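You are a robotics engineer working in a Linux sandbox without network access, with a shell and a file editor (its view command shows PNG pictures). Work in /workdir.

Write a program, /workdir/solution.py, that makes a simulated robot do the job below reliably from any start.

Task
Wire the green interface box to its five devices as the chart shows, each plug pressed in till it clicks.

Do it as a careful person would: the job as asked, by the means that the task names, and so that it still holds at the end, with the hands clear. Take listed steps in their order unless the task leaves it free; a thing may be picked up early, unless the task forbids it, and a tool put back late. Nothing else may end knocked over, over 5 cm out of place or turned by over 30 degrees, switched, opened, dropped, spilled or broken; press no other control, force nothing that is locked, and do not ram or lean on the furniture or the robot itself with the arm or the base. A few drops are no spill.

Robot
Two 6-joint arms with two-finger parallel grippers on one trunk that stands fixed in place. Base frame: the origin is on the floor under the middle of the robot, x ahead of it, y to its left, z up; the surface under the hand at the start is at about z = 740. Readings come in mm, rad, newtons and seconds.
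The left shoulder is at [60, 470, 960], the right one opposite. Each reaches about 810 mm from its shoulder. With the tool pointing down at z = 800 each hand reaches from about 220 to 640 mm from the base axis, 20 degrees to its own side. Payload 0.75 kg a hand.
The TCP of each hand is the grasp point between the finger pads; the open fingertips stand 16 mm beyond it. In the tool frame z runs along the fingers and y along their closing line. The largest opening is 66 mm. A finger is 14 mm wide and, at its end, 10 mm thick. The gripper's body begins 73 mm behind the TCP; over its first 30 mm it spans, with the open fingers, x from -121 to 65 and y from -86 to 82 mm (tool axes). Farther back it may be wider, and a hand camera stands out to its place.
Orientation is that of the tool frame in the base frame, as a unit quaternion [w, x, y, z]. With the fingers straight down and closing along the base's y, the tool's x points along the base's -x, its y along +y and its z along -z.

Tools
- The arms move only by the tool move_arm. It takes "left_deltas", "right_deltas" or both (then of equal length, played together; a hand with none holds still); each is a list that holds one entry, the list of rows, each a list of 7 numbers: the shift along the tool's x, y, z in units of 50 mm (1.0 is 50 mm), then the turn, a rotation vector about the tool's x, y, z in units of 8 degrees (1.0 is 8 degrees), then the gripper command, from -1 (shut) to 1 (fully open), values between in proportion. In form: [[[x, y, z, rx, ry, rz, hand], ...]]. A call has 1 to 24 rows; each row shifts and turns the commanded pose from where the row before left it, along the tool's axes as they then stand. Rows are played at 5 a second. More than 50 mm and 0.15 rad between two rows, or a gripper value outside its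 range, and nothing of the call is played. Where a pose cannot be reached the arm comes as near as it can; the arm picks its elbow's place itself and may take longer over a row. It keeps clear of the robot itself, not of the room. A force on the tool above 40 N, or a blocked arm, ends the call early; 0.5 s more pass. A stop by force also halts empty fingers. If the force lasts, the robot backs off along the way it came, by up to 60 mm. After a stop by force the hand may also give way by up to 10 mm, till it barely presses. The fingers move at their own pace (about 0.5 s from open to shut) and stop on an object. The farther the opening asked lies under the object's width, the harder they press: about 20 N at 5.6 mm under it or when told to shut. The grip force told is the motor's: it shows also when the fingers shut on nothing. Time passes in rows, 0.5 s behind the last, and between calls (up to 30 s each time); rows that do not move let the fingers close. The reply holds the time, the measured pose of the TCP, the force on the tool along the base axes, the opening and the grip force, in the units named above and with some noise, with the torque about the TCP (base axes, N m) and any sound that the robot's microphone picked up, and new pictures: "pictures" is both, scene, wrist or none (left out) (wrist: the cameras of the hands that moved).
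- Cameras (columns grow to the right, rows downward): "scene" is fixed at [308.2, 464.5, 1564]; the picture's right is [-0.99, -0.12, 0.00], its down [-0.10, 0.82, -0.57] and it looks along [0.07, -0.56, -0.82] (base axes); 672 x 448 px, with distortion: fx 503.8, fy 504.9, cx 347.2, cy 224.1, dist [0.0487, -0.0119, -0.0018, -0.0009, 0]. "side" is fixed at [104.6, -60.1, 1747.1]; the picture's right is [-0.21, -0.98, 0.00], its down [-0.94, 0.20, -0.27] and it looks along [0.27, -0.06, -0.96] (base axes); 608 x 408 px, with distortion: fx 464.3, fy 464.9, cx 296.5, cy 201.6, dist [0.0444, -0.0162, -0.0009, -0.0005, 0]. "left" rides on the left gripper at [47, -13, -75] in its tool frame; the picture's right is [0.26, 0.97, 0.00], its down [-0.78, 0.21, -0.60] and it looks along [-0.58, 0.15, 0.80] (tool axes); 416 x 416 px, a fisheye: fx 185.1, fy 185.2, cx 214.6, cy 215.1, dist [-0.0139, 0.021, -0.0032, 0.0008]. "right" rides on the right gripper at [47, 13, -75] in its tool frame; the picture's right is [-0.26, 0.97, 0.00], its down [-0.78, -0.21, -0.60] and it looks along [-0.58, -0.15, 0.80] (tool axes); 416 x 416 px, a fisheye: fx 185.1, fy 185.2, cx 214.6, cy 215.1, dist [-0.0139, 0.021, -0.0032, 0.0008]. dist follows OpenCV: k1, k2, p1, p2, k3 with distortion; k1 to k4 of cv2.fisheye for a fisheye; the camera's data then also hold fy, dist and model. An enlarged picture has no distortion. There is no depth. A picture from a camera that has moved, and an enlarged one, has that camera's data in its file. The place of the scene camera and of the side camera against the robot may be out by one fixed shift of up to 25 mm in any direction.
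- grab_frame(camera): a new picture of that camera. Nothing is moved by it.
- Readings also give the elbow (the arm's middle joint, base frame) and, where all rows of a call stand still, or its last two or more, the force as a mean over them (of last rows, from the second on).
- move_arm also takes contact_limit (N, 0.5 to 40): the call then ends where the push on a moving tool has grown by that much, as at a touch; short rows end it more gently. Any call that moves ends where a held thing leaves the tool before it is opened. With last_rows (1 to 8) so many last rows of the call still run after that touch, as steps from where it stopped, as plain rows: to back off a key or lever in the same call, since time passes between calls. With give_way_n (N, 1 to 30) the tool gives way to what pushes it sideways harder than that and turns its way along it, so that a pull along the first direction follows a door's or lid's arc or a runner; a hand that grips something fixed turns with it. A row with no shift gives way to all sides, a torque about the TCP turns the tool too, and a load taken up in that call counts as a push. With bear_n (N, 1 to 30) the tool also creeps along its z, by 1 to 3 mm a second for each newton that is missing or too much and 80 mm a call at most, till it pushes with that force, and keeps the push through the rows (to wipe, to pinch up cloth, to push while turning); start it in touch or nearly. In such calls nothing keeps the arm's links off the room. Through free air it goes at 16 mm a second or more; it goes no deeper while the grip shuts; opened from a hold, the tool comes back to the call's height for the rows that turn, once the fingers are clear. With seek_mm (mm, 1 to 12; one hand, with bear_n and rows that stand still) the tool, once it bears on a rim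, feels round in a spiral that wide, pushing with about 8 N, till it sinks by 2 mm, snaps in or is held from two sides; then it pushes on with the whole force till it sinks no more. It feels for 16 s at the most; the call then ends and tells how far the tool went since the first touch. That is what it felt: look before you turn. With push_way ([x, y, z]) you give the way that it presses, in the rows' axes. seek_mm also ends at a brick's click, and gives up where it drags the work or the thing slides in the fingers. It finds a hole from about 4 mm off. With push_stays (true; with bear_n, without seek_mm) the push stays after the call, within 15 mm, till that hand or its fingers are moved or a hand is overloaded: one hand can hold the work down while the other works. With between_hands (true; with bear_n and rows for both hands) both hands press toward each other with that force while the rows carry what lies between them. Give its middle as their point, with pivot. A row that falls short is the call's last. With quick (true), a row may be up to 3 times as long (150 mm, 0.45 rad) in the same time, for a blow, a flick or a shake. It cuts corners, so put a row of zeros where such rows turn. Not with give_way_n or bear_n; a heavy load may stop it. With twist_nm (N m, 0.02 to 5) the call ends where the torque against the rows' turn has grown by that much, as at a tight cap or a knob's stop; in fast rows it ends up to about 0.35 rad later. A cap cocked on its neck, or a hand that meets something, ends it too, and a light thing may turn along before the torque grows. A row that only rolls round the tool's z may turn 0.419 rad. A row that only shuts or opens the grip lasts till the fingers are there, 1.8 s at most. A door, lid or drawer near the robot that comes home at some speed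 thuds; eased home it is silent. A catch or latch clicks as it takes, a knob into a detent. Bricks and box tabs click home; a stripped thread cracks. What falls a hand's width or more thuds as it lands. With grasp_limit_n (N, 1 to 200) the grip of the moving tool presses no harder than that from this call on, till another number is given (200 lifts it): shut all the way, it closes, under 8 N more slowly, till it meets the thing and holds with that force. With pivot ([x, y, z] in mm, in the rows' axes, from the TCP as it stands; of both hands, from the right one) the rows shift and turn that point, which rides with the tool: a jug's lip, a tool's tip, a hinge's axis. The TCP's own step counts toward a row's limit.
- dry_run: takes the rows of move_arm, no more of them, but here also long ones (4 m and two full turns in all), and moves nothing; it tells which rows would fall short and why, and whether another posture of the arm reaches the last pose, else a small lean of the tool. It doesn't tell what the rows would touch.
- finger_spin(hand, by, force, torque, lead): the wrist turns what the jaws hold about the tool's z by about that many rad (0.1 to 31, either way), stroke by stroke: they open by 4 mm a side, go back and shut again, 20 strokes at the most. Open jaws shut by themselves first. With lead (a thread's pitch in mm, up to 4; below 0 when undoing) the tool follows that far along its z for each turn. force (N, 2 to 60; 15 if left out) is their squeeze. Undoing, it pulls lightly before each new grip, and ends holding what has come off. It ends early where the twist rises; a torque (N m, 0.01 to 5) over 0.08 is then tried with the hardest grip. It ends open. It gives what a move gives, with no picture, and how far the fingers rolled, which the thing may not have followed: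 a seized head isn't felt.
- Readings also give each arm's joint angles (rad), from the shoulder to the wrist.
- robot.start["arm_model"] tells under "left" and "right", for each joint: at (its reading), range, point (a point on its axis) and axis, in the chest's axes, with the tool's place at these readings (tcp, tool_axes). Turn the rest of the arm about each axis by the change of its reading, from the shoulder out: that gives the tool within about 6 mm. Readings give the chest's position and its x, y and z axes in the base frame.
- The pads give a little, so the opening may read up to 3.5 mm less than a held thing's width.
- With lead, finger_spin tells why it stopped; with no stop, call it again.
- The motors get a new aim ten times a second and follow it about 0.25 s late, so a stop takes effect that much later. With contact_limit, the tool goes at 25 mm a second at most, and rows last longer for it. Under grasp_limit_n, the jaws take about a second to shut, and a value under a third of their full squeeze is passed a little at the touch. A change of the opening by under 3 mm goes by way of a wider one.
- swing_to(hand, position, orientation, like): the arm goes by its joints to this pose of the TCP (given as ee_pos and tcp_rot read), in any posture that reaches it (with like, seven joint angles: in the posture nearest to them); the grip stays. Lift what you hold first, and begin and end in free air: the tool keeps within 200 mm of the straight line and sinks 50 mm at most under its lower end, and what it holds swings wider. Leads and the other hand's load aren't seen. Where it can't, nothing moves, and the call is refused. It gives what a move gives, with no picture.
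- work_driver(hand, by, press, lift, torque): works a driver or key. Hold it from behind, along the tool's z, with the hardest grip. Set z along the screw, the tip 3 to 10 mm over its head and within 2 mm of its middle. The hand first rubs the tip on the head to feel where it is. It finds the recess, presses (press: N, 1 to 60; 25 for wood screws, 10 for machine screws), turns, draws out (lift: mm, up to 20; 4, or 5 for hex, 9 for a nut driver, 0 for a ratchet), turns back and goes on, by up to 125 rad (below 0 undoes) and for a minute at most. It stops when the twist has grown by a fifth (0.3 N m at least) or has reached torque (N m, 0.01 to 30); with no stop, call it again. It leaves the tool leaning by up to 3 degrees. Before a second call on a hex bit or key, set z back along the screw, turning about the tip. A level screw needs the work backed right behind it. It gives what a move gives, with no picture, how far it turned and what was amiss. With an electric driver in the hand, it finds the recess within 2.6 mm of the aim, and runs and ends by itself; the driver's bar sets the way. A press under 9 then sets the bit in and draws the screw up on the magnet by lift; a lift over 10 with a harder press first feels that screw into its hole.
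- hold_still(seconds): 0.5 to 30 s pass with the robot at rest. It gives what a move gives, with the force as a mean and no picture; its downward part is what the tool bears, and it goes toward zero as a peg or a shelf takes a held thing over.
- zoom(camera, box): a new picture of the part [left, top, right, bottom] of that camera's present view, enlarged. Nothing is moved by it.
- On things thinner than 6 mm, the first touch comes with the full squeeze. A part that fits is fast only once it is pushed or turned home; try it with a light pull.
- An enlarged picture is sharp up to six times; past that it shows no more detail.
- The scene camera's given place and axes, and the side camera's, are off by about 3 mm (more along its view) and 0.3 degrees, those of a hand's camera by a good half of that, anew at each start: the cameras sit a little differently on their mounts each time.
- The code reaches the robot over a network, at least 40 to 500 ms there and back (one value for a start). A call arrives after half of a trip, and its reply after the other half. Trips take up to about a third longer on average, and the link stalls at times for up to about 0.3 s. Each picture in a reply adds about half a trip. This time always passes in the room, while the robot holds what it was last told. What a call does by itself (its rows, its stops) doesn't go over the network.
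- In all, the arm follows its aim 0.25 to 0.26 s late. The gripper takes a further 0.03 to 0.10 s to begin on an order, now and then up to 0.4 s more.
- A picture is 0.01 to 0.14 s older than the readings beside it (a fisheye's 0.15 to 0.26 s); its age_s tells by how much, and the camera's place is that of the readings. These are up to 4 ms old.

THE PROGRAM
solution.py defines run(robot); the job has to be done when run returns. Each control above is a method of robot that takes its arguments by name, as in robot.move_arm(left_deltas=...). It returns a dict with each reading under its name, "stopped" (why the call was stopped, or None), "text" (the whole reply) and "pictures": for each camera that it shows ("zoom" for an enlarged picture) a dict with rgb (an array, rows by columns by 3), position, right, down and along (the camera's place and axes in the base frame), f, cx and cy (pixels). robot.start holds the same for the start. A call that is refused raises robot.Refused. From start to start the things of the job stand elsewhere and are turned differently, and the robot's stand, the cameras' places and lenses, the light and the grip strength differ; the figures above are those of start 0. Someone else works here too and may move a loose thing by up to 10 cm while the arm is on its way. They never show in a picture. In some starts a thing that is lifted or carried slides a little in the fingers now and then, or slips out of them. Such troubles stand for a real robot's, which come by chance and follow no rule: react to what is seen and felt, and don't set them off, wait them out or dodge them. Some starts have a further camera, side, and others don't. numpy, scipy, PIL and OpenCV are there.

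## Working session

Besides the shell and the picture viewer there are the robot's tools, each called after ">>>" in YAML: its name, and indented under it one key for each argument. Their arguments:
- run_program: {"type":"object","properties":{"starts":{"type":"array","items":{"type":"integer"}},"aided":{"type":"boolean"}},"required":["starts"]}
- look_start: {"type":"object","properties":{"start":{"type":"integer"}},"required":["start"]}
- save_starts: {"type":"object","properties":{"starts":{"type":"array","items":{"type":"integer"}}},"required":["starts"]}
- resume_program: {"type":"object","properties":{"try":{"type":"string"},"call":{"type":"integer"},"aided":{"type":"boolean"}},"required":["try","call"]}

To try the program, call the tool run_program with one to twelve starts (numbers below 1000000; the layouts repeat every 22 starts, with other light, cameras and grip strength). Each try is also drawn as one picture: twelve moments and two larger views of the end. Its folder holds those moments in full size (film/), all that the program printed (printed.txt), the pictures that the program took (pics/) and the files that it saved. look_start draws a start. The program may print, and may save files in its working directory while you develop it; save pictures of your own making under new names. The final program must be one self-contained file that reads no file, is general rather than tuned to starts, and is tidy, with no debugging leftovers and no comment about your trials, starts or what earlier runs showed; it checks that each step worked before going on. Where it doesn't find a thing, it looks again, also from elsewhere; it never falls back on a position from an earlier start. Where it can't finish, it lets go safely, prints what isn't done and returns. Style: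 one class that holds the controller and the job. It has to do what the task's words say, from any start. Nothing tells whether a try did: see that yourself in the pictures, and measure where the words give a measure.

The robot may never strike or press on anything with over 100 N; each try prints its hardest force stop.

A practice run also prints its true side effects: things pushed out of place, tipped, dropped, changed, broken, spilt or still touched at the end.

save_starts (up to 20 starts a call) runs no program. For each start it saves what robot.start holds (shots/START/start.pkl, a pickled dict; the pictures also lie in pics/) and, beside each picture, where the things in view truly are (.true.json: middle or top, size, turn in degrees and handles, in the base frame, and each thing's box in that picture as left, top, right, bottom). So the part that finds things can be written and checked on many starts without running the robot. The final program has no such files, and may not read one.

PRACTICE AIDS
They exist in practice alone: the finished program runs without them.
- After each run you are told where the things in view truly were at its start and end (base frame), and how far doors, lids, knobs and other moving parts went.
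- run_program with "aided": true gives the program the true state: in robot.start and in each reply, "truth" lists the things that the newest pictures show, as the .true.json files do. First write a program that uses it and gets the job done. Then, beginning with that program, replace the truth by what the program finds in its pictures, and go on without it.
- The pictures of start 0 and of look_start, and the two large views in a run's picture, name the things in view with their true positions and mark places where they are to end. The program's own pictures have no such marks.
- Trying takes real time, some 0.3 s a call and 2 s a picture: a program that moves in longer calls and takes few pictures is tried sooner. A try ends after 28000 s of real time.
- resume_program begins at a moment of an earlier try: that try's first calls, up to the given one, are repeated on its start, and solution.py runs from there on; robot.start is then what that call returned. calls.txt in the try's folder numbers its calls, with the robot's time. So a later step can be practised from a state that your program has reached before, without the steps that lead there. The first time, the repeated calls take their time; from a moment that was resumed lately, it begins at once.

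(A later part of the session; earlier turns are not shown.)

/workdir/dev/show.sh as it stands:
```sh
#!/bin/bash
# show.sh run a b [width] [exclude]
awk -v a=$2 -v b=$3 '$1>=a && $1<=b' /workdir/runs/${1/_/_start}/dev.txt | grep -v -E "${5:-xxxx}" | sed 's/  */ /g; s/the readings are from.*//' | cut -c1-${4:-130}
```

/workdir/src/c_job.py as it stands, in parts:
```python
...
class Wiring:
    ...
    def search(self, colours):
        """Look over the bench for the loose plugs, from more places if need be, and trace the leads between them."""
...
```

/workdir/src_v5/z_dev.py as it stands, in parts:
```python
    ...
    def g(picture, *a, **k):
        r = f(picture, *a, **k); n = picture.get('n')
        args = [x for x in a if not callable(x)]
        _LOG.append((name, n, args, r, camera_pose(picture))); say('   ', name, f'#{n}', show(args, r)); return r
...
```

>>> run_program:
  starts: [71,76,78,80,81,82,83,85,86,93,97,98]

```text
start 71: the program ran to its end; ended at 1384 s after 891 calls; force stops 0; side effects: none; picture: runs/026_start71/film.png
truly, at the start (base frame, mm): yellow lead middle [331.0, -224.0, 744.0]; yellow plug middle [308.0, 34.0, 747.0], turned -175.0 degrees; yellow plug middle [359.0, -482.0, 747.0], turned 6.0 degrees; blue lead middle [394.0, -152.0, 743.0]; blue plug middle [393.0, 108.0, 747.0], turned -179.0 degrees; blue plug middle [393.0, -412.0, 747.0], turned 0.0 degrees; green lead middle [223.0, -223.0, 743.0]; green plug middle [211.0, 36.0, 747.0], turned -178.0 degrees; green plug middle [235.0, -482.0, 747.0], turned 4.0 degrees; red lead middle [391.0, -57.0, 745.0]; red plug middle [314.0, 184.0, 747.0], turned 20.0 degrees; red plug middle [370.0, -300.0, 747.0], turned 152.0 degrees; black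 lead middle [325.0, -6.0, 746.0]; black plug middle [379.0, 247.0, 747.0], turned 175.0 degrees; black plug middle [281.0, -259.0, 747.0], turned -1.0 degrees; wiring chart middle [739.0, -70.0, 873.0], turned -97.0 degrees
truly, at the end (base frame, mm): yellow lead middle [503.0, 76.0, 928.0]; yellow plug middle [493.0, 242.0, 819.0], turned -6.0 degrees; yellow plug middle [503.0, -86.0, 814.0], turned -178.0 degrees; blue lead middle [490.0, 15.0, 928.0]; blue plug middle [493.0, 155.0, 804.0], turned -8.0 degrees; blue plug middle [503.0, -130.0, 814.0], turned -171.0 degrees; green lead middle [511.0, -78.0, 930.0]; green plug middle [494.0, 68.0, 809.0], turned 4.0 degrees; green plug middle [503.0, -218.0, 814.0], turned 170.0 degrees; red lead middle [494.0, -199.0, 924.0]; red plug middle [505.0, -42.0, 815.0], turned -6.0 degrees; red plug middle [493.0, -355.0, 805.0], turned 143.0 degrees; black lead middle [509.0, -318.0, 920.0]; black plug middle [503.0, -174.0, 814.0], turned 50.0 degrees; black plug middle [485.0, -465.0, 791.0], turned 166.0 degrees; thumb nut middle [309.0, 515.0, 749.0], turned -90.0 degrees
10 plugged; setbacks 0 real 2552s

start 76: the program ran to its end; ended at 967 s after 734 calls; force stops 0; side effects: none; picture: runs/026_start76/film.png
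truly, at the start (base frame, mm): yellow lead middle [364.0, -98.0, 743.0]; yellow plug middle [346.0, 159.0, 747.0], turned -179.0 degrees; yellow plug middle [371.0, -357.0, 747.0], turned 151.0 degrees; blue lead middle [448.0, -44.0, 744.0]; blue plug middle [452.0, 215.0, 747.0], turned -179.0 degrees; blue plug middle [442.0, -304.0, 747.0], turned -1.0 degrees; green lead middle [280.0, 22.0, 743.0]; green plug middle [264.0, 281.0, 747.0], turned -177.0 degrees; green plug middle [295.0, -237.0, 747.0], turned 5.0 degrees; red lead middle [436.0, 101.0, 743.0]; red plug middle [448.0, 360.0, 747.0], turned 0.0 degrees; red plug middle [424.0, -159.0, 747.0], turned -2.0 degrees; black lead middle [383.0, 53.0, 745.0]; black plug middle [399.0, 310.0, 747.0], turned -178.0 degrees; black plug middle [333.0, -200.0, 747.0], turned -12.0 degrees
truly, at the end (base frame, mm): yellow lead middle [549.0, 175.0, 927.0]; yellow plug middle [543.0, 342.0, 819.0], turned 7.0 degrees; yellow plug middle [553.0, 14.0, 814.0], turned -164.0 degrees; blue lead middle [549.0, 115.0, 928.0]; blue plug middle [543.0, 255.0, 804.0], turned 4.0 degrees; blue plug middle [553.0, -30.0, 814.0], turned 176.0 degrees; green lead middle [554.0, 25.0, 931.0]; green plug middle [544.0, 168.0, 809.0], turned -4.0 degrees; green plug middle [553.0, -118.0, 814.0], turned -179.0 degrees; red lead middle [554.0, -98.0, 924.0]; red plug middle [553.0, 58.0, 814.0], turned -13.0 degrees; red plug middle [543.0, -255.0, 806.0], turned 167.0 degrees; black lead middle [542.0, -223.0, 921.0]; black plug middle [553.0, -73.0, 814.0], turned -33.0 degrees; black plug middle [534.0, -365.0, 791.0], turned 172.0 degrees; thumb nut middle [359.0, 615.0, 749.0], turned -90.0 degrees
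10 plugged; setbacks 1 real 2004s

start 78: the program ran to its end; ended at 1083 s after 705 calls; force stops 0; side effects: none; picture: runs/026_start78/film.png
truly, at the start (base frame, mm): yellow lead middle [393.0, -104.0, 743.0]; yellow plug middle [379.0, 155.0, 747.0], turned -177.0 degrees; yellow plug middle [409.0, -364.0, 747.0], turned 4.0 degrees; blue lead middle [452.0, -59.0, 743.0]; blue plug middle [454.0, 200.0, 747.0], turned 1.0 degrees; blue plug middle [451.0, -319.0, 747.0], turned 2.0 degrees; green lead middle [292.0, 23.0, 743.0]; green plug middle [297.0, 283.0, 747.0], turned 179.0 degrees; green plug middle [288.0, -236.0, 747.0], turned 1.0 degrees; red lead middle [426.0, 37.0, 743.0]; red plug middle [437.0, 296.0, 747.0], turned 176.0 degrees; red plug middle [416.0, -222.0, 747.0], turned -2.0 degrees; black lead middle [338.0, -33.0, 743.0]; black plug middle [344.0, 226.0, 747.0], turned 179.0 degrees; black plug middle [335.0, -293.0, 747.0], turned -1.0 degrees
truly, at the end (base frame, mm): yellow lead middle [557.0, 176.0, 927.0]; yellow plug middle [544.0, 342.0, 819.0], turned 13.0 degrees; yellow plug middle [553.0, 14.0, 814.0], turned -161.0 degrees; blue lead middle [553.0, 115.0, 928.0]; blue plug middle [543.0, 255.0, 804.0], turned 1.0 degrees; blue plug middle [554.0, -30.0, 814.0], turned -175.0 degrees; green lead middle [557.0, 28.0, 930.0]; green plug middle [544.0, 168.0, 809.0], turned -8.0 degrees; green plug middle [553.0, -118.0, 814.0], turned -168.0 degrees; red lead middle [564.0, -101.0, 922.0]; red plug middle [554.0, 58.0, 814.0], turned -24.0 degrees; red plug middle [544.0, -255.0, 805.0], turned 171.0 degrees; black lead middle [558.0, -219.0, 920.0]; black plug middle [554.0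, -74.0, 814.0], turned 59.0 degrees; black plug middle [535.0, -365.0, 791.0], turned 167.0 degrees; thumb nut middle [359.0, 615.0, 749.0], turned -90.0 degrees
10 plugged; setbacks 0 real 2068s

start 80: the program ran to its end; ended at 804 s after 636 calls; force stops 0; side effects: none; picture: runs/026_start80/film.png
truly, at the start (base frame, mm): yellow lead middle [365.0, 24.0, 743.0]; yellow plug middle [367.0, 284.0, 747.0], turned 179.0 degrees; yellow plug middle [365.0, -236.0, 747.0], turned 2.0 degrees; blue lead middle [419.0, -39.0, 748.0]; blue plug middle [296.0, 175.0, 753.0], turned 48.0 degrees; blue plug middle [444.0, -292.0, 747.0], turned 177.0 degrees; green lead middle [282.0, -6.0, 744.0]; green plug middle [293.0, 252.0, 747.0], turned 179.0 degrees; green plug middle [301.0, -262.0, 747.0], turned 15.0 degrees; red lead middle [433.0, 107.0, 743.0]; red plug middle [445.0, 365.0, 747.0], turned 180.0 degrees; red plug middle [423.0, -151.0, 747.0], turned 5.0 degrees; black lead middle [325.0, 82.0, 744.0]; black plug middle [312.0, 340.0, 747.0], turned -180.0 degrees; black plug middle [320.0, -176.0, 747.0], turned -6.0 degrees; wiring chart middle [721.0, 94.0, 873.0], turned -90.0 degrees
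truly, at the end (base frame, mm): yellow lead middle [548.0, 226.0, 927.0]; yellow plug middle [544.0, 392.0, 819.0], turned 20.0 degrees; yellow plug middle [554.0, 64.0, 814.0], turned -167.0 degrees; blue lead middle [556.0, 162.0, 927.0]; blue plug middle [543.0, 305.0, 804.0], turned 120.0 degrees; blue plug middle [554.0, 20.0, 814.0], turned 94.0 degrees; green lead middle [546.0, 75.0, 931.0]; green plug middle [544.0, 218.0, 809.0], turned -7.0 degrees; green plug middle [553.0, -68.0, 814.0], turned -157.0 degrees; red lead middle [554.0, -50.0, 923.0]; red plug middle [554.0, 108.0, 814.0], turned -12.0 degrees; red plug middle [543.0, -205.0, 805.0], turned 179.0 degrees; black lead middle [546.0, -172.0, 921.0]; black plug middle [554.0, -23.0, 814.0], turned -13.0 degrees; black plug middle [534.0, -315.0, 791.0], turned 179.0 degrees; red scrap tray middle [344.0, -590.0, 754.0], turned -90.0 degrees
10 plugged; setbacks 0 real 1739s

start 81: the program ran to its end; ended at 897 s after 695 calls; force stops 0; side effects: none; picture: runs/026_start81/film.png
truly, at the start (base frame, mm): yellow lead middle [364.0, 1.0, 743.0]; yellow plug middle [359.0, 261.0, 747.0], turned -179.0 degrees; yellow plug middle [370.0, -258.0, 747.0], turned 3.0 degrees; blue lead middle [444.0, -66.0, 743.0]; blue plug middle [441.0, 194.0, 747.0], turned 2.0 degrees; blue plug middle [448.0, -325.0, 747.0], turned 2.0 degrees; green lead middle [325.0, -193.0, 743.0]; green plug middle [261.0, 57.0, 747.0], turned 8.0 degrees; green plug middle [379.0, -444.0, 747.0], turned 9.0 degrees; red lead middle [397.0, -74.0, 743.0]; red plug middle [391.0, 185.0, 747.0], turned 10.0 degrees; red plug middle [404.0, -334.0, 747.0], turned 2.0 degrees; black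 lead middle [303.0, -37.0, 745.0]; black plug middle [267.0, 217.0, 747.0], turned -160.0 degrees; black plug middle [309.0, -295.0, 747.0], turned 5.0 degrees; wiring chart middle [769.0, -201.0, 873.0], turned -88.0 degrees
truly, at the end (base frame, mm): yellow lead middle [548.0, 125.0, 927.0]; yellow plug middle [543.0, 292.0, 820.0], turned 6.0 degrees; yellow plug middle [554.0, -36.0, 814.0], turned -170.0 degrees; blue lead middle [559.0, 65.0, 927.0]; blue plug middle [543.0, 205.0, 804.0], turned 13.0 degrees; blue plug middle [553.0, -80.0, 814.0], turned 174.0 degrees; green lead middle [548.0, -24.0, 931.0]; green plug middle [543.0, 118.0, 809.0], turned 7.0 degrees; green plug middle [554.0, -168.0, 814.0], turned 179.0 degrees; red lead middle [561.0, -156.0, 922.0]; red plug middle [554.0, 8.0, 814.0], turned -10.0 degrees; red plug middle [544.0, -305.0, 805.0], turned 159.0 degrees; black lead middle [566.0, -248.0, 902.0]; black plug middle [553.0, -124.0, 814.0], turned 57.0 degrees; black plug middle [535.0, -415.0, 791.0], turned 168.0 degrees; thumb nut middle [359.0, 565.0, 749.0], turned -90.0 degrees
10 plugged; setbacks 0 real 1823s

start 82: the program ran to its end; ended at 800 s after 612 calls; force stops 0; side effects: none; picture: runs/026_start82/film.png
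truly, at the start (base frame, mm): yellow lead middle [367.0, -8.0, 743.0]; yellow plug middle [366.0, 252.0, 747.0], turned 180.0 degrees; yellow plug middle [369.0, -267.0, 747.0], turned 2.0 degrees; blue lead middle [450.0, 30.0, 743.0]; blue plug middle [448.0, 290.0, 747.0], turned 2.0 degrees; blue plug middle [450.0, -229.0, 747.0], turned 2.0 degrees; green lead middle [287.0, -127.0, 743.0]; green plug middle [292.0, 133.0, 747.0], turned 179.0 degrees; green plug middle [282.0, -386.0, 747.0], turned 7.0 degrees; red lead middle [413.0, -4.0, 743.0]; red plug middle [416.0, 256.0, 747.0], turned 178.0 degrees; red plug middle [411.0, -263.0, 747.0], turned 0.0 degrees; black lead middle [316.0, 81.0, 743.0]; black plug middle [298.0, 340.0, 747.0], turned -176.0 degrees; black plug middle [336.0, -178.0, 747.0], turned 4.0 degrees
truly, at the end (base frame, mm): yellow lead middle [548.0, 176.0, 927.0]; yellow plug middle [544.0, 342.0, 819.0], turned 11.0 degrees; yellow plug middle [554.0, 14.0, 814.0], turned -171.0 degrees; blue lead middle [557.0, 115.0, 928.0]; blue plug middle [544.0, 255.0, 805.0], turned 5.0 degrees; blue plug middle [554.0, -30.0, 814.0], turned -161.0 degrees; green lead middle [544.0, 25.0, 931.0]; green plug middle [543.0, 168.0, 809.0], turned 8.0 degrees; green plug middle [553.0, -118.0, 814.0], turned 176.0 degrees; red lead middle [556.0, -100.0, 923.0]; red plug middle [553.0, 59.0, 814.0], turned -10.0 degrees; red plug middle [544.0, -255.0, 805.0], turned 166.0 degrees; black lead middle [552.0, -225.0, 922.0]; black plug middle [554.0, -74.0, 814.0], turned -34.0 degrees; black plug middle [535.0, -365.0, 791.0], turned 168.0 degrees; thumb nut middle [359.0, 615.0, 749.0], turned -90.0 degrees
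10 plugged; setbacks 0 real 1661s

start 83: the program ran to its end; ended at 987 s after 625 calls; force stops 0; side effects: none; picture: runs/026_start83/film.png
truly, at the start (base frame, mm): yellow lead middle [394.0, -128.0, 743.0]; yellow plug middle [376.0, 131.0, 747.0], turned -175.0 degrees; yellow plug middle [416.0, -387.0, 747.0], turned 7.0 degrees; blue lead middle [447.0, -7.0, 743.0]; blue plug middle [444.0, 252.0, 747.0], turned 2.0 degrees; blue plug middle [449.0, -267.0, 747.0], turned 3.0 degrees; green lead middle [303.0, 56.0, 743.0]; green plug middle [329.0, 314.0, 747.0], turned 175.0 degrees; green plug middle [275.0, -203.0, 747.0], turned 5.0 degrees; red lead middle [410.0, 31.0, 743.0]; red plug middle [404.0, 290.0, 747.0], turned 179.0 degrees; red plug middle [425.0, -228.0, 747.0], turned 6.0 degrees; black lead middle [304.0, 68.0, 744.0]; black plug middle [276.0, 325.0, 747.0], turned -175.0 degrees; black plug middle [336.0, -188.0, 747.0], turned 7.0 degrees
truly, at the end (base frame, mm): yellow lead middle [555.0, 176.0, 928.0]; yellow plug middle [543.0, 342.0, 819.0], turned 3.0 degrees; yellow plug middle [554.0, 14.0, 814.0], turned -159.0 degrees; blue lead middle [546.0, 113.0, 928.0]; blue plug middle [543.0, 255.0, 804.0], turned 0.0 degrees; blue plug middle [554.0, -30.0, 814.0], turned 179.0 degrees; green lead middle [555.0, 25.0, 931.0]; green plug middle [544.0, 168.0, 809.0], turned 0.0 degrees; green plug middle [554.0, -118.0, 814.0], turned 172.0 degrees; red lead middle [553.0, -100.0, 923.0]; red plug middle [553.0, 58.0, 814.0], turned -1.0 degrees; red plug middle [544.0, -255.0, 805.0], turned 165.0 degrees; black lead middle [560.0, -226.0, 920.0]; black plug middle [554.0, -74.0, 814.0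], turned -34.0 degrees; black plug middle [535.0, -365.0, 791.0], turned 172.0 degrees; thumb nut middle [359.0, 615.0, 749.0], turned -90.0 degrees
10 plugged; setbacks 0 real 1843s

start 85: the program ran to its end; ended at 1031 s after 671 calls; force stops 0; side effects: none; picture: runs/026_start85/film.png
truly, at the start (base frame, mm): yellow lead middle [367.0, 76.0, 743.0]; yellow plug middle [370.0, 335.0, 747.0], turned 179.0 degrees; yellow plug middle [366.0, -184.0, 747.0], turned 1.0 degrees; blue lead middle [444.0, 30.0, 744.0]; blue plug middle [442.0, 290.0, 747.0], turned -178.0 degrees; blue plug middle [445.0, -229.0, 747.0], turned 1.0 degrees; green lead middle [272.0, 112.0, 743.0]; green plug middle [283.0, 372.0, 747.0], turned 177.0 degrees; green plug middle [262.0, -147.0, 747.0], turned -1.0 degrees; red lead middle [427.0, 168.0, 743.0]; red plug middle [429.0, 428.0, 747.0], turned 5.0 degrees; red plug middle [424.0, -91.0, 747.0], turned 0.0 degrees; black lead middle [328.0, 13.0, 743.0]; black plug middle [334.0, 272.0, 747.0], turned 179.0 degrees; black plug middle [325.0, -247.0, 747.0], turned -1.0 degrees
truly, at the end (base frame, mm): yellow lead middle [560.0, 269.0, 924.0]; yellow plug middle [543.0, 442.0, 819.0], turned -26.0 degrees; yellow plug middle [553.0, 114.0, 814.0], turned 141.0 degrees; blue lead middle [564.0, 214.0, 927.0]; blue plug middle [543.0, 355.0, 805.0], turned 8.0 degrees; blue plug middle [553.0, 70.0, 814.0], turned -166.0 degrees; green lead middle [565.0, 127.0, 929.0]; green plug middle [543.0, 268.0, 809.0], turned -8.0 degrees; green plug middle [553.0, -18.0, 814.0], turned -160.0 degrees; red lead middle [556.0, -2.0, 924.0]; red plug middle [553.0, 158.0, 814.0], turned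 2.0 degrees; red plug middle [543.0, -155.0, 805.0], turned -172.0 degrees; black lead middle [555.0, -124.0, 921.0]; black plug middle [553.0, 26.0, 814.0], turned -24.0 degrees; black plug middle [534.0, -265.0, 791.0], turned -173.0 degrees; red scrap tray middle [344.0, -540.0, 754.0], turned -90.0 degrees
10 plugged; setbacks 0 real 1943s

start 86: the program ran to its end; ended at 1192 s after 693 calls; force stops 0; side effects: none; picture: runs/026_start86/film.png
truly, at the start (base frame, mm): yellow lead middle [350.0, -94.0, 743.0]; yellow plug middle [364.0, 165.0, 747.0], turned 176.0 degrees; yellow plug middle [336.0, -353.0, 747.0], turned -2.0 degrees; blue lead middle [447.0, -40.0, 743.0]; blue plug middle [447.0, 220.0, 747.0], turned 2.0 degrees; blue plug middle [447.0, -300.0, 747.0], turned 2.0 degrees; green lead middle [282.0, 50.0, 743.0]; green plug middle [290.0, 309.0, 747.0], turned 178.0 degrees; green plug middle [275.0, -210.0, 747.0], turned 0.0 degrees; red lead middle [397.0, 43.0, 743.0]; red plug middle [388.0, 303.0, 747.0], turned 176.0 degrees; red plug middle [406.0, -216.0, 747.0], turned 2.0 degrees; black lead middle [336.0, -10.0, 743.0]; black plug middle [353.0, 249.0, 747.0], turned 177.0 degrees; black plug middle [322.0, -270.0, 747.0], turned -3.0 degrees
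truly, at the end (base frame, mm): yellow lead middle [547.0, 175.0, 927.0]; yellow plug middle [543.0, 342.0, 819.0], turned 20.0 degrees; yellow plug middle [553.0, 14.0, 814.0], turned -172.0 degrees; blue lead middle [565.0, 114.0, 927.0]; blue plug middle [543.0, 255.0, 804.0], turned 3.0 degrees; blue plug middle [554.0, -30.0, 814.0], turned -168.0 degrees; green lead middle [561.0, 27.0, 930.0]; green plug middle [543.0, 168.0, 809.0], turned -5.0 degrees; green plug middle [553.0, -118.0, 814.0], turned -173.0 degrees; red lead middle [565.0, -101.0, 922.0]; red plug middle [554.0, 58.0, 814.0], turned -9.0 degrees; red plug middle [544.0, -255.0, 805.0], turned 176.0 degrees; black lead middle [556.0, -221.0, 920.0]; black plug middle [553.0, -74.0, 814.0], turned 60.0 degrees; black plug middle [534.0, -365.0, 791.0], turned 168.0 degrees; thumb nut middle [359.0, 615.0, 749.0], turned -90.0 degrees
10 plugged; setbacks 0 real 2159s

start 93: the program ran to its end; ended at 1082 s after 833 calls; force stops 0; side effects: none; picture: runs/026_start93/film.png
truly, at the start (base frame, mm): yellow lead middle [331.0, -224.0, 744.0]; yellow plug middle [308.0, 34.0, 747.0], turned -175.0 degrees; yellow plug middle [359.0, -482.0, 747.0], turned 6.0 degrees; blue lead middle [394.0, -152.0, 743.0]; blue plug middle [393.0, 108.0, 747.0], turned -179.0 degrees; blue plug middle [393.0, -412.0, 747.0], turned 0.0 degrees; green lead middle [223.0, -223.0, 743.0]; green plug middle [211.0, 36.0, 747.0], turned -178.0 degrees; green plug middle [235.0, -482.0, 747.0], turned 4.0 degrees; red lead middle [391.0, -57.0, 745.0]; red plug middle [314.0, 184.0, 747.0], turned 20.0 degrees; red plug middle [370.0, -300.0, 747.0], turned 152.0 degrees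; black lead middle [325.0, -6.0, 746.0]; black plug middle [379.0, 247.0, 747.0], turned 175.0 degrees; black plug middle [281.0, -259.0, 747.0], turned -1.0 degrees; wiring chart middle [739.0, -70.0, 873.0], turned -97.0 degrees
truly, at the end (base frame, mm): yellow lead middle [502.0, 74.0, 928.0]; yellow plug middle [493.0, 242.0, 819.0], turned -13.0 degrees; yellow plug middle [504.0, -86.0, 814.0], turned -165.0 degrees; blue lead middle [491.0, 14.0, 928.0]; blue plug middle [493.0, 155.0, 804.0], turned -6.0 degrees; blue plug middle [503.0, -131.0, 814.0], turned -167.0 degrees; green lead middle [511.0, -81.0, 931.0]; green plug middle [493.0, 68.0, 809.0], turned 11.0 degrees; green plug middle [503.0, -218.0, 815.0], turned -171.0 degrees; red lead middle [497.0, -199.0, 923.0]; red plug middle [503.0, -41.0, 814.0], turned 5.0 degrees; red plug middle [493.0, -355.0, 805.0], turned 145.0 degrees; black lead middle [515.0, -314.0, 918.0]; black plug middle [504.0, -174.0, 815.0], turned -23.0 degrees; black plug middle [485.0, -465.0, 792.0], turned -126.0 degrees; pivot cap middle [384.0, 515.0, 748.0], turned -90.0 degrees
10 plugged; setbacks 0 real 2106s

start 97: the program ran to its end; ended at 1313 s after 865 calls; force stops 0; side effects: none; picture: runs/026_start97/film.png
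truly, at the start (base frame, mm): yellow lead middle [321.0, -137.0, 743.0]; yellow plug middle [350.0, 118.0, 747.0], turned 156.0 degrees; yellow plug middle [319.0, -397.0, 747.0], turned 173.0 degrees; blue lead middle [397.0, -140.0, 743.0]; blue plug middle [397.0, 120.0, 747.0], turned 2.0 degrees; blue plug middle [397.0, -400.0, 747.0], turned 2.0 degrees; green lead middle [222.0, -121.0, 743.0]; green plug middle [208.0, 138.0, 747.0], turned -177.0 degrees; green plug middle [236.0, -380.0, 747.0], turned 5.0 degrees; red lead middle [355.0, -206.0, 744.0]; red plug middle [350.0, 54.0, 748.0], turned -176.0 degrees; red plug middle [365.0, -466.0, 748.0], turned 2.0 degrees; black lead middle [327.0, -59.0, 746.0]; black plug middle [298.0, 199.0, 748.0], turned -177.0 degrees; black plug middle [339.0, -315.0, 748.0], turned -14.0 degrees; wiring chart middle [696.0, -88.0, 873.0], turned -83.0 degrees
truly, at the end (base frame, mm): yellow lead middle [498.0, 77.0, 927.0]; yellow plug middle [493.0, 242.0, 819.0], turned -4.0 degrees; yellow plug middle [503.0, -86.0, 814.0], turned -168.0 degrees; blue lead middle [513.0, 15.0, 926.0]; blue plug middle [493.0, 155.0, 804.0], turned 3.0 degrees; blue plug middle [504.0, -130.0, 814.0], turned 168.0 degrees; green lead middle [515.0, -88.0, 930.0]; green plug middle [494.0, 68.0, 809.0], turned -6.0 degrees; green plug middle [503.0, -218.0, 814.0], turned 171.0 degrees; red lead middle [508.0, -199.0, 923.0]; red plug middle [504.0, -42.0, 814.0], turned -29.0 degrees; red plug middle [494.0, -355.0, 806.0], turned 164.0 degrees; black lead middle [520.0, -310.0, 912.0]; black plug middle [504.0, -174.0, 814.0], turned 26.0 degrees; black plug middle [484.0, -465.0, 791.0], turned -128.0 degrees; thumb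 nut middle [309.0, 515.0, 749.0], turned -90.0 degrees
10 plugged; setbacks 1 real 2413s

start 98: the program ran to its end; ended at 1507 s after 1170 calls; force stops 0; side effects: none; picture: runs/026_start98/film.png
truly, at the start (base frame, mm): yellow lead middle [364.0, -98.0, 743.0]; yellow plug middle [346.0, 159.0, 747.0], turned -179.0 degrees; yellow plug middle [371.0, -356.0, 747.0], turned 151.0 degrees; blue lead middle [448.0, -44.0, 744.0]; blue plug middle [452.0, 215.0, 747.0], turned -179.0 degrees; blue plug middle [442.0, -303.0, 747.0], turned -1.0 degrees; green lead middle [280.0, 22.0, 743.0]; green plug middle [264.0, 281.0, 747.0], turned -177.0 degrees; green plug middle [295.0, -237.0, 747.0], turned 5.0 degrees; red lead middle [436.0, 101.0, 743.0]; red plug middle [448.0, 360.0, 747.0], turned 0.0 degrees; red plug middle [424.0, -158.0, 747.0], turned -2.0 degrees; black lead middle [383.0, 53.0, 745.0]; black plug middle [399.0, 310.0, 747.0], turned -178.0 degrees; black plug middle [333.0, -200.0, 747.0], turned -12.0 degrees
truly, at the end (base frame, mm): yellow lead middle [546.0, 175.0, 928.0]; yellow plug middle [543.0, 342.0, 820.0], turned 6.0 degrees; yellow plug middle [554.0, 14.0, 814.0], turned 178.0 degrees; blue lead middle [563.0, 118.0, 928.0]; blue plug middle [544.0, 256.0, 805.0], turned 10.0 degrees; blue plug middle [554.0, -30.0, 814.0], turned -167.0 degrees; green lead middle [556.0, 26.0, 930.0]; green plug middle [544.0, 169.0, 809.0], turned 3.0 degrees; green plug middle [554.0, -118.0, 814.0], turned 177.0 degrees; red lead middle [557.0, -101.0, 923.0]; red plug middle [553.0, 58.0, 814.0], turned -1.0 degrees; red plug middle [543.0, -255.0, 805.0], turned 159.0 degrees; black lead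 middle [550.0, -223.0, 921.0]; black plug middle [554.0, -73.0, 814.0], turned -28.0 degrees; black plug middle [536.0, -365.0, 791.0], turned 171.0 degrees; thumb nut middle [359.0, 615.0, 749.0], turned -90.0 degrees
Not done: the blue lead is not plugged into wire sensor
9 plugged; setbacks 10 real 2818s
```

```bash
cd /workdir/dev; python3 s.py 026_start98 026_start97 026_start76 | cut -c1-200; python3 s.py 026_start71 026_start78 026_start8 026_start93 | grep -E "==|!|x|LAY|NOTE" | cut -c1-170; python3 arch.py 026; n=$(grep "CONNECT check" ../runs/026_start98/dev.txt | head -1 | cut -d' ' -f1); ./show.sh 026_98 $n $((n+30)) 120 "miss|swin"
```

```text
== 026_start76
31 red9 yel3 blue l(451,243,90) !fingers do not have blue by its body
86 yel3 red r(426,-191,-90)t21 h30,30,22 l(446,391,90) h29,25,29 >crash+ >p1+
224 yel3 green l(262,309,90) h29,25,29 r(304,-260,-83) h29,29,28 >flow+ >p5+
350 yel4 black l(397,341,90) h30,26,29 r(334,-224,-98) h28,31,30 >p4+ >warning+
468 yellow l(344,186,90) h29,25,29 r(376,-381,-90) h29,29,28 >gas+ >p2+
583 blue l(458,245,90)s-34 h27,28,28 r(448,-327,-90)s17 h26,30,29 >wire+ >p3+
712 check
== 026_start97
31 red13 yel4 blue l(403,146,90)t21 h30,25,22 r(403,-428,-90) h29,29,28 >wire+ >p3+
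167 red11 yel4 green l(216,166,90)l8s50 h32,30,24 r(247,-408,-83)l-8s-17 h27,32,29 >flow+ >p5+
302 red12 yel4 black l(306,227,90)t-9 h35,6,-8 r(339,-342,-105) h30,30,28 >warningxxx+ LAY
463 red3 yel8 black r(271,-57,128) h28,30,29 >p4+
536 yel6 red l(370,18,68)t21l-8s-17 !arm was stopped in row 3 (left hand): held thing left tool; 
588 yel5 red l(375,21,68)l-8s-17 h29,32,27 r(351,-539,-75) h28,29,27 >p1+ >crash+
729 yellow l(363,145,75) h31,30,29 r(343,-424,-83) h29,30,28 >gas+ >p2+
843 check
== 026_start98
31 red9 yel4 blue l(451,243,90)t21 h32,30,24 r(448,-329,-90) h28,25,29 >wirex !arm was stopped in row 7 (left hand): held thing left tool;  >p3x+
201 yel4 blue !no hand can take blue plug
246 yel3 blue !no hand can take blue plug
291 yel4 blue !no hand can take blue plug
336 yel3 red r(430,-184,-90)t21 h27,21,23 l(463,390,82) h29,33,28 >crash+ >p1+
479 yel4 blue !no hand can take blue plug
524 yel3 green l(264,311,90) h28,28,28 r(304,-262,-83) h27,24,28 >flow+ >p5+
672 yel4 black l(398,339,90) h30,29,28 r(332,-225,-105) h28,26,28 >p4+ >warning+
817 yellow l(346,188,90) h28,30,29 r(378,-384,-90) h27,24,29 >gas+ >p2+
964 blue !no hand can take blue plug
1001 blue !no hand can take blue plug
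1038 blue !no hand can take blue plug
1075 blue !no hand can take blue plug
1112 blue !no hand can take blue plug
1149 check
== 026_start71
34 red4 yel5 blu13 green l(211,60,90)l8s50 h35,37,28 w13.0 r(236,-514,-90)l-8s-17 h28,30,29 >flow+ >p5x+
218 red3 yel5 blu12 black l(383,275,82)t-9 h33,8,-6 r(282,-292,-98) h28,28,29 >warning+ LAY
== 026_start78
31 yellow l(388,177,90) h30,31,28 r(410,-398,-90) h30,26,29 >gas+ >p2x+
517 black l(354,249,90)t0 h33,11,1 r(338,-324,-90) h32,26,28 >warning+ LAY
== 026_start80
== 026_start81
394 gre6 black l(263,242,112)t-9l8 h32,9,-9 r(316,-326,-83) h29,28,30 >warning+ LAY
== 026_start82
31 blue r(456,-253,-90)l8 h28,35,28 l(454,322,90) h31,24,28 >p3x+ >wire+
== 026_start83
== 026_start85
496 yellow r(376,-202,-90)t-27 h30,0,-26 l(367,373,90) h29,26,29 >gas+ LAY
== 026_start86
501 black l(358,274,90)t0 h33,10,2 r(322,-299,-90) h29,26,29 >warning+ LAY
== 026_start93
189 red4 yel6 blu11 black l(382,275,82)t-18 h33,4,-16 r(285,-292,-98) h30,28,29 >warning+ LAY
start71 
start76 650mr:25red@0.0x22
start78 298sr:14red@0.8x-121 302sr:19red@0.0x-22 304sr:4red@0.95x-22
start80 
start81 
start82 
start83 518sl:20gre@1.0x-22 522sl:20gre@0.0x-22
start85 
start86 
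start93 
start97 
start98 
1149 CONNECT check
1152 fit_plug #284 q0.87 at [545.6 345.5 792.2] d[ 4.4 0.5 -2.8] turn 1.6 pitch -88
1153 fit_plug #285 q0.72 at [547.2 168.2 780.6] d[ 5.2 -3.1 -4.4] turn 0.9 pitch -89
1158 fit_plug #286 q0.74 at [556.9 64. 785.6] d[ 2.5 2.2 -3.4] turn 2.4 pitch -88
1159 fit_plug #287 q0.71 at [557.7 19.7 784.8] d[ 2.3 2.2 -4.2] turn 0.7 pitch -89
1160 fit_plug #288 q0.73 at [556.9 -24.8 786.8] d[ 1.5 1.9 -2.2] turn 0.5 pitch -90
1161 fit_plug #289 q0.70 at [557.2 -69.2 786.9] d[ 0.9 0.7 -2.1] turn 1.8 pitch -88
1162 fit_plug #290 q0.69 at [ 559.1 -114. 785.3] d[ 2.8 0.1 -3.7] turn 1.3 pitch -89
1165 fit_plug #291 q0.65 at [ 536. -253. 785.4] d[-10. -0.1 4.4] turn 2.5 pitch -88
1166 fit_plug #292 q0.65 at [ 541.1 -361.6 763.1] d[ 1.9 0.5 -3.9] turn 1.0 pitch -89
1167 move r p [ 439.3 -306.5 1011.7] F [-4, -3, 1] w 26.9
1168 move r p [ 439.4 -306.4 1011.7] F [-3, -4, 0] w 26.9
```

```bash
cd /workdir/dev; ./show.sh 026_98 118 165 190 "miss|fit_"; ./show.sh 026_97 560 590 150 "miss|find_"; ./show.sh 026_76 64 82 150 "miss|find_"
```

```text
118 GAUGE across [-2. 1.3] h 2.5 tilt [-0. -0.6] held [32.4 2. 30.4] 23.2
119 move l p [524.3 251.4 833.7] F [-7, 5, 3] w 13.2
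120 GAUGE across [ 0.3 -0.2] h 3.2 tilt [0. 0.2] held [32.4 1.9 30.3] 23.7
121 move l p [524.3 251.5 829.7] F [-4, 2, 5] w 13.2
122 move l p [524.4 251.7 828.9] F [-4, 2, 6] w 13.2
123 move l p [524.3 251.5 828.3] F [-1, 1, 7] w 13.2
124 move l p [523.9 251.5 827.2] F [0, -1, 6] w 13.4
125 GAUGE across [0.2 0.1] h -3.1 tilt [0. 0.8] held [32.3 1.9 30.7] 24.2
126 move l p [523.6 251.5 825.3] F [0, 0, 7] w 13.4
127 move l p [523.4 251.3 824.8] F [1, -1, 8] w 13.5
128 GAUGE across [0.3 0.3] h -5.5 tilt [-0.3 1.8] held [31.9 1.8 31.4] 25.2
129 move l p [523.3 251.1 823.6] F [-3, 2, 12] w 13.6
130 move l p [523.1 251.1 822.5] F [-2, 1, 13] w 13.6
131 move l p [522.5 251.1 819.8] F [-2, 0, 12] w 13.6
132 move l p [522.9 251.1 818.2] F [-3, 1, 14] w 13.6
133 move l p [523.3 251.2 817.6] F [-3, 1, 17] w 13.6
134 move l p [523.5 251.2 817.3] F [-2, 0, 17] w 13.6
135 move l p [523.6 251. 816.8] F [1, -4, 20] w 13.6
136 move l p [523.8 251. 816.7] F [0, 1, 22] w 13.6
137 move l p [523.8 250.9 816.6] F [1, -3, 24] w 13.6
137 PRESSED False
138 move l p [523.8 251.3 817.1] F [8, -5, -4] w 13.6
139 move l p [519.6 252. 842.9] F [2, -1, 1] w 0.1 stopped in row 7 (left hand): the held thing left the tool; the commanded pose is now the measured one
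139 SETBACK the arm was stopped in row 7 (left hand): the held thing left the tool; the commanded pose is now the measured one
140 move l p [519.9 252.3 847.1] F [2, -1, -4] w 0.1
141 move l p [520. 252.2 847.4] F [2, -2, -5] w 27.1
142 move l p [493.8 245.8 868.8] F [7, -4, -6] w 27.1
143 move l p [420.7 236.2 934.4] F [4, -6, -5] w 27.1
144 swin l p [317.8 439.4 987.5] F [0, -1, -6] w 27.1
145 INSERT right 12 port 3
146 find_socket_again #35 [-2.5 3. ]
148 move r p [540.9 -25.4 861.3] F [-8, -9, 3] w 13.4
149 GAUGE across [-2.9 0.9] h 28.6 tilt [ 0.1 -0.1] held [28.4 0.1 25. ] 28.6
150 move r p [545. -26.1 844.7] F [-7, -7, 4] w 13.4
151 GAUGE across [0.9 0.5] h 12.0 tilt [-0.6 -0.2] held [28.4 0.1 24.8] 28.6
152 move r p [545.1 -26.3 838.9] F [-2, -3, 3] w 13.4
153 GAUGE across [1.3 0.4] h 6.0 tilt [-0.7 -0.5] held [28.4 0.1 24.7] 28.6
154 move r p [543.6 -27.6 835.9] F [2, 2, 3] w 13.4
155 GAUGE across [-0.1 -1.2] h 3.4 tilt [-0.7 -0.4] held [28.3 0.1 24.7] 28.9
156 move r p [544.2 -25. 837. ] F [-1, -3, 3] w 13.4
157 GAUGE across [0.8 1.5] h 4.2 tilt [-1. -0.9] held [28.4 0.1 24.8] 28.6
158 move r p [542.7 -28. 833.4] F [8, 10, -7] w 13.4
159 GAUGE across [ 0.2 -1.3] h -0.2 tilt [-0.8 -1. ] held [28.5 0.2 24.6] 28.2
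160 move r p [541.5 -26.6 833.7] F [-8, -10, 3] w 13.4
161 move r p [541.7 -25.6 833.3] F [-3, -6, 4] w 13.4
162 move r p [541.7 -25.6 833.3] F [2, 2, 6] w 13.4
163 move r p [541.6 -25.8 833.3] F [-4, -6, 8] w 13.4
164 GAUGE across [-0.5 1.1] h -0.2 tilt [-0.9 -1. ] held [28.6 0.2 24.6] 27.7
165 move r p [541.6 -25.9 833.3] F [-3, -5, 10] w 13.4
560 swin r p [ 321.5 -439.5 993.4] F [6, 0, 2] w 27.4
562 swin l p [373.1 170.9 979. ] F [-8, 8, -3] w 27.6
564 swin l p [314.7 -29.8 847.7] F [-7, 18, 1] w 27.6
567 fit_plug #158 q0.92 at [366.9 18.4 747.9] d[-2.6 -1.2 0.5] turn 3.5 pitch -2
568 move l p [338.7 -23.4 807.6] F [-2, 4, 3] w 34.4
568 STYLE t21l-8s-17
569 fit_plug #159 q0.92 at [366.8 18.2 747.9] d[-0.1 -0.2 0.1] turn 0.1 pitch -2
570 move l p [346.9 -18.9 778.2] F [1, -3, 2] w 34.4
571 fit_plug #160 q0.92 at [366.5 17.5 747.6] d[-0.2 -0.8 -0.4] turn 0.1 pitch -2
572 move l p [346.4 -19.7 770.2] F [-6, 14, 3] w 34.4
573 move l p [349.7 -19.4 769.3] F [6, -15, -4] w 34.4
574 move l p [349.5 -16.8 766.5] F [0, -6, -3] w 34.4
575 move l p [351.4 -16.6 764.9] F [-3, 4, 2] w 34.4
576 move l p [351.3 -16.2 764.3] F [-2, 1, 5] w 34.4
577 move l p [351.7 -18.6 766.8] F [5, -10, -2] w 34.4
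577 SANK 8.7
578 move l p [351.4 -18.1 766.7] F [1, -1, -1] w 20.8
579 move l p [350.1 -17.8 766.4] F [4, -8, -4] w 20.8
580 move l p [350.1 -17.3 766. ] F [6, -13, -3] w 20.8
581 move l p [349.1 -17.7 767.4] F [-5, 12, 0] w 20.8
581 SANK 9.9
582 move l p [348.7 -23.1 774.8] F [2, -6, -1] w 0.4 stopped in row 3 (left hand): the held thing left the tool; the commanded pose is now the measure
582 SETBACK the arm was stopped in row 3 (left hand): the held thing left the tool; the commanded pose is now the measured one
583 move l p [349.1 -25.1 781.5] F [0, 1, -5] w 0.4
584 move l p [348.6 -24.8 782.1] F [-3, 3, 1] w 26.9
585 move l p [338.8 -35.2 820.2] F [2, -3, -6] w 26.9
586 move l p [312. -50. 929.3] F [-2, 9, 0] w 26.9
587 swin l p [322.7 439.1 992.4] F [6, -2, 2] w 26.9
588 CONNECT t=899
589 swin l p [324.6 166.1 957. ] F [-6, 7, -2] w 26.9
64 swin l p [446.6 169.9 850.8] F [-11, 11, 0] w 65.9
67 fit_plug #16 q0.87 at [450.9 245.1 748.9] d[-0.5 -1.5 1.6] turn 1.9 pitch -2
68 swin l p [448.2 161.1 848.1] F [-12, 14, 0] w 65.9
70 move l p [453.1 181.9 805.5] F [13, -13, -4] w 24.5
70 STYLE t27l0s0
71 fit_plug #17 q0.87 at [450.1 244.4 748.5] d[-0.8 -0.6 -0.4] turn 0.2 pitch -2
72 move l p [451.1 196.3 780.4] F [2, -3, 2] w 24.5
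73 fit_plug #18 q0.89 at [449.6 244. 748.3] d[-0.5 -0.4 -0.2] turn 0.1 pitch -2
74 move l p [450.7 203.2 770.4] F [1, -2, 4] w 24.5
75 move l p [451.8 201.9 766.9] F [3, -1, 4] w 24.5
76 move l p [450.2 203.1 763.6] F [-1, 1, 2] w 24.5
77 move l p [448.8 206.2 759. ] F [2, -3, 4] w 24.5
78 move l p [449.8 206.3 758.8] F [-4, 1, 8] w 24.9
79 move l p [449.6 206.2 759.1] F [9, -10, -1] w 24.7
79 SANK 0.5
80 move l p [450. 206. 758.9] F [6, -6, -2] w 16.0
80 SETBACK the fingers do not have the blue plug by its body
81 move l p [450.1 206. 758.8] F [9, -9, -2] w 15.9
82 move l p [450.5 205.7 757.6] F [8, -8, -3] w 26.8
```

```bash
cd /workdir/dev; cat > t12.py <<'EOF'
import glob,re,sys,numpy as np
np.set_printoptions(precision=1,suppress=True,linewidth=200)
H=[];M=[];Fc=[];Ff=[];Fclick=[];pre=[];steps=[]
for d in sorted(sum((glob.glob(f'/workdir/runs/{a}*') for a in sys.argv[1:]),[])):
    mv=[]; g=[]
    for l in open(d+'/dev.txt'):
        m=re.match(r'\d+ move (\w) p \[(.*?)\] F \[(.*?)\]',l)
        if m: mv.append((np.array(m[2].split(),float),np.array(m[3].split(','),float)))
        m=re.search(r'GAUGE.* h (\S+)',l)
        if m: g.append(float(m[1]))
        if 'PRESSED True' in l: H.append(g[-1]); pre.append(g[-2]); Fclick.append(mv[-2][1][2])
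        if 'PRESSED False' in l: M.append(g[-1])
        if ' SANK ' in l:
            for k in range(2,7):
                dz=mv[-k-1][0][2]-mv[-k][0][2]
                if 1.8<dz<5 and k>3: Ff.append(mv[-k][1][2])
            Fc.append(mv[-2][1][2])
P=lambda v:(len(v),np.percentile(v,[0,1,5,25,50,75,95,99,100]))
print('click h',*P(H)); print('h before',*P(pre)); print('miss h',np.sort(M)); print('F before click',*P(Fclick)); print('sink stop Fz',*P(Fc)); print('free Fz',*P(Ff))
EOF
python3 t12.py 021 025 026; grep -c . ../runs/026_start98/calls.txt; sed -n 128,134p ../runs/026_start98/calls.txt | cut -c1-200
```

```text
1170
128 175.8 s zoom
129 177.4 s move_arm
130 178.6 s move_arm
131 179.7 s move_arm
132 180.9 s move_arm
133 182.1 s move_arm
134 183.3 s move_armTraceback (most recent call last):
  File "/workdir/dev/t12.py", line 15, in <module>
    dz=mv[-k-1][0][2]-mv[-k][0][2]
       ~~^^^^^^
IndexError: list index out of range
```

```bash
cd /workdir/dev; sed -i 's/for k in range(2,7):/for k in range(2,min(7,len(mv)-1)):/' t12.py; python3 t12.py 021 025 026; grep -h "heard" ../runs/02[156]*/dev.txt | sed 's/.*heard/heard/' | cut -c1-40 | sort | uniq -c
```

```text
click h 317 [-12.  -11.8 -11.5 -10.9 -10.4  -9.9  -9.   -8.1  -6.6]
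h before 317 [-8.1 -7.4 -6.8 -5.9 -5.4 -4.9 -3.9 -2.5 -1.3]
miss h [-7.5 -6.2 -5.5 -1.4 -1.1 -0.9 -0.8 -0.8 -0.7 -0.7 -0.7 -0.4 -0.3 -0.2  0.1  0.5  0.9  1.   1.   1.1  1.1  1.2  1.3]
F before click 317 [ 8. 10. 11. 12. 13. 14. 15. 18. 28.]
sink stop Fz 420 [-3.   2.   4.   8.  10.  12.  17.  20.8 28. ]
free Fz 800 [-6. -5.  1.  3.  3.  4.  4.  6.  7.]
      1 heard: pop stopped in row 6 (right hand)
    317 heard: snap
```

```bash
cd /workdir; ls; wc -l src/*.py; cat build.sh
```

```text
__pycache__
build.sh
dev
out
pics
runs
shots
solution.py
src
src_v1
src_v2
src_v3
src_v4
src_v5
start0
  176 src/a_geometry.py
  443 src/b_vision.py
  930 src/c_job.py
  100 src/z_dev.py
 1649 total
#!/bin/bash
# build.sh final | dev [run call]
cd /workdir; cat src/a_geometry.py src/b_vision.py src/c_job.py > solution.py
if [ "$1" = dev ]; then
  if [ -n "$2" ]; then echo "RESUME = ('$2', $3)" >> solution.py; else echo "RESUME = None" >> solution.py; fi
  echo "SURVEY = ${SURVEY:-False}" >> solution.py
  cat src/z_dev.py >> solution.py
fi
python3 -m py_compile solution.py
```

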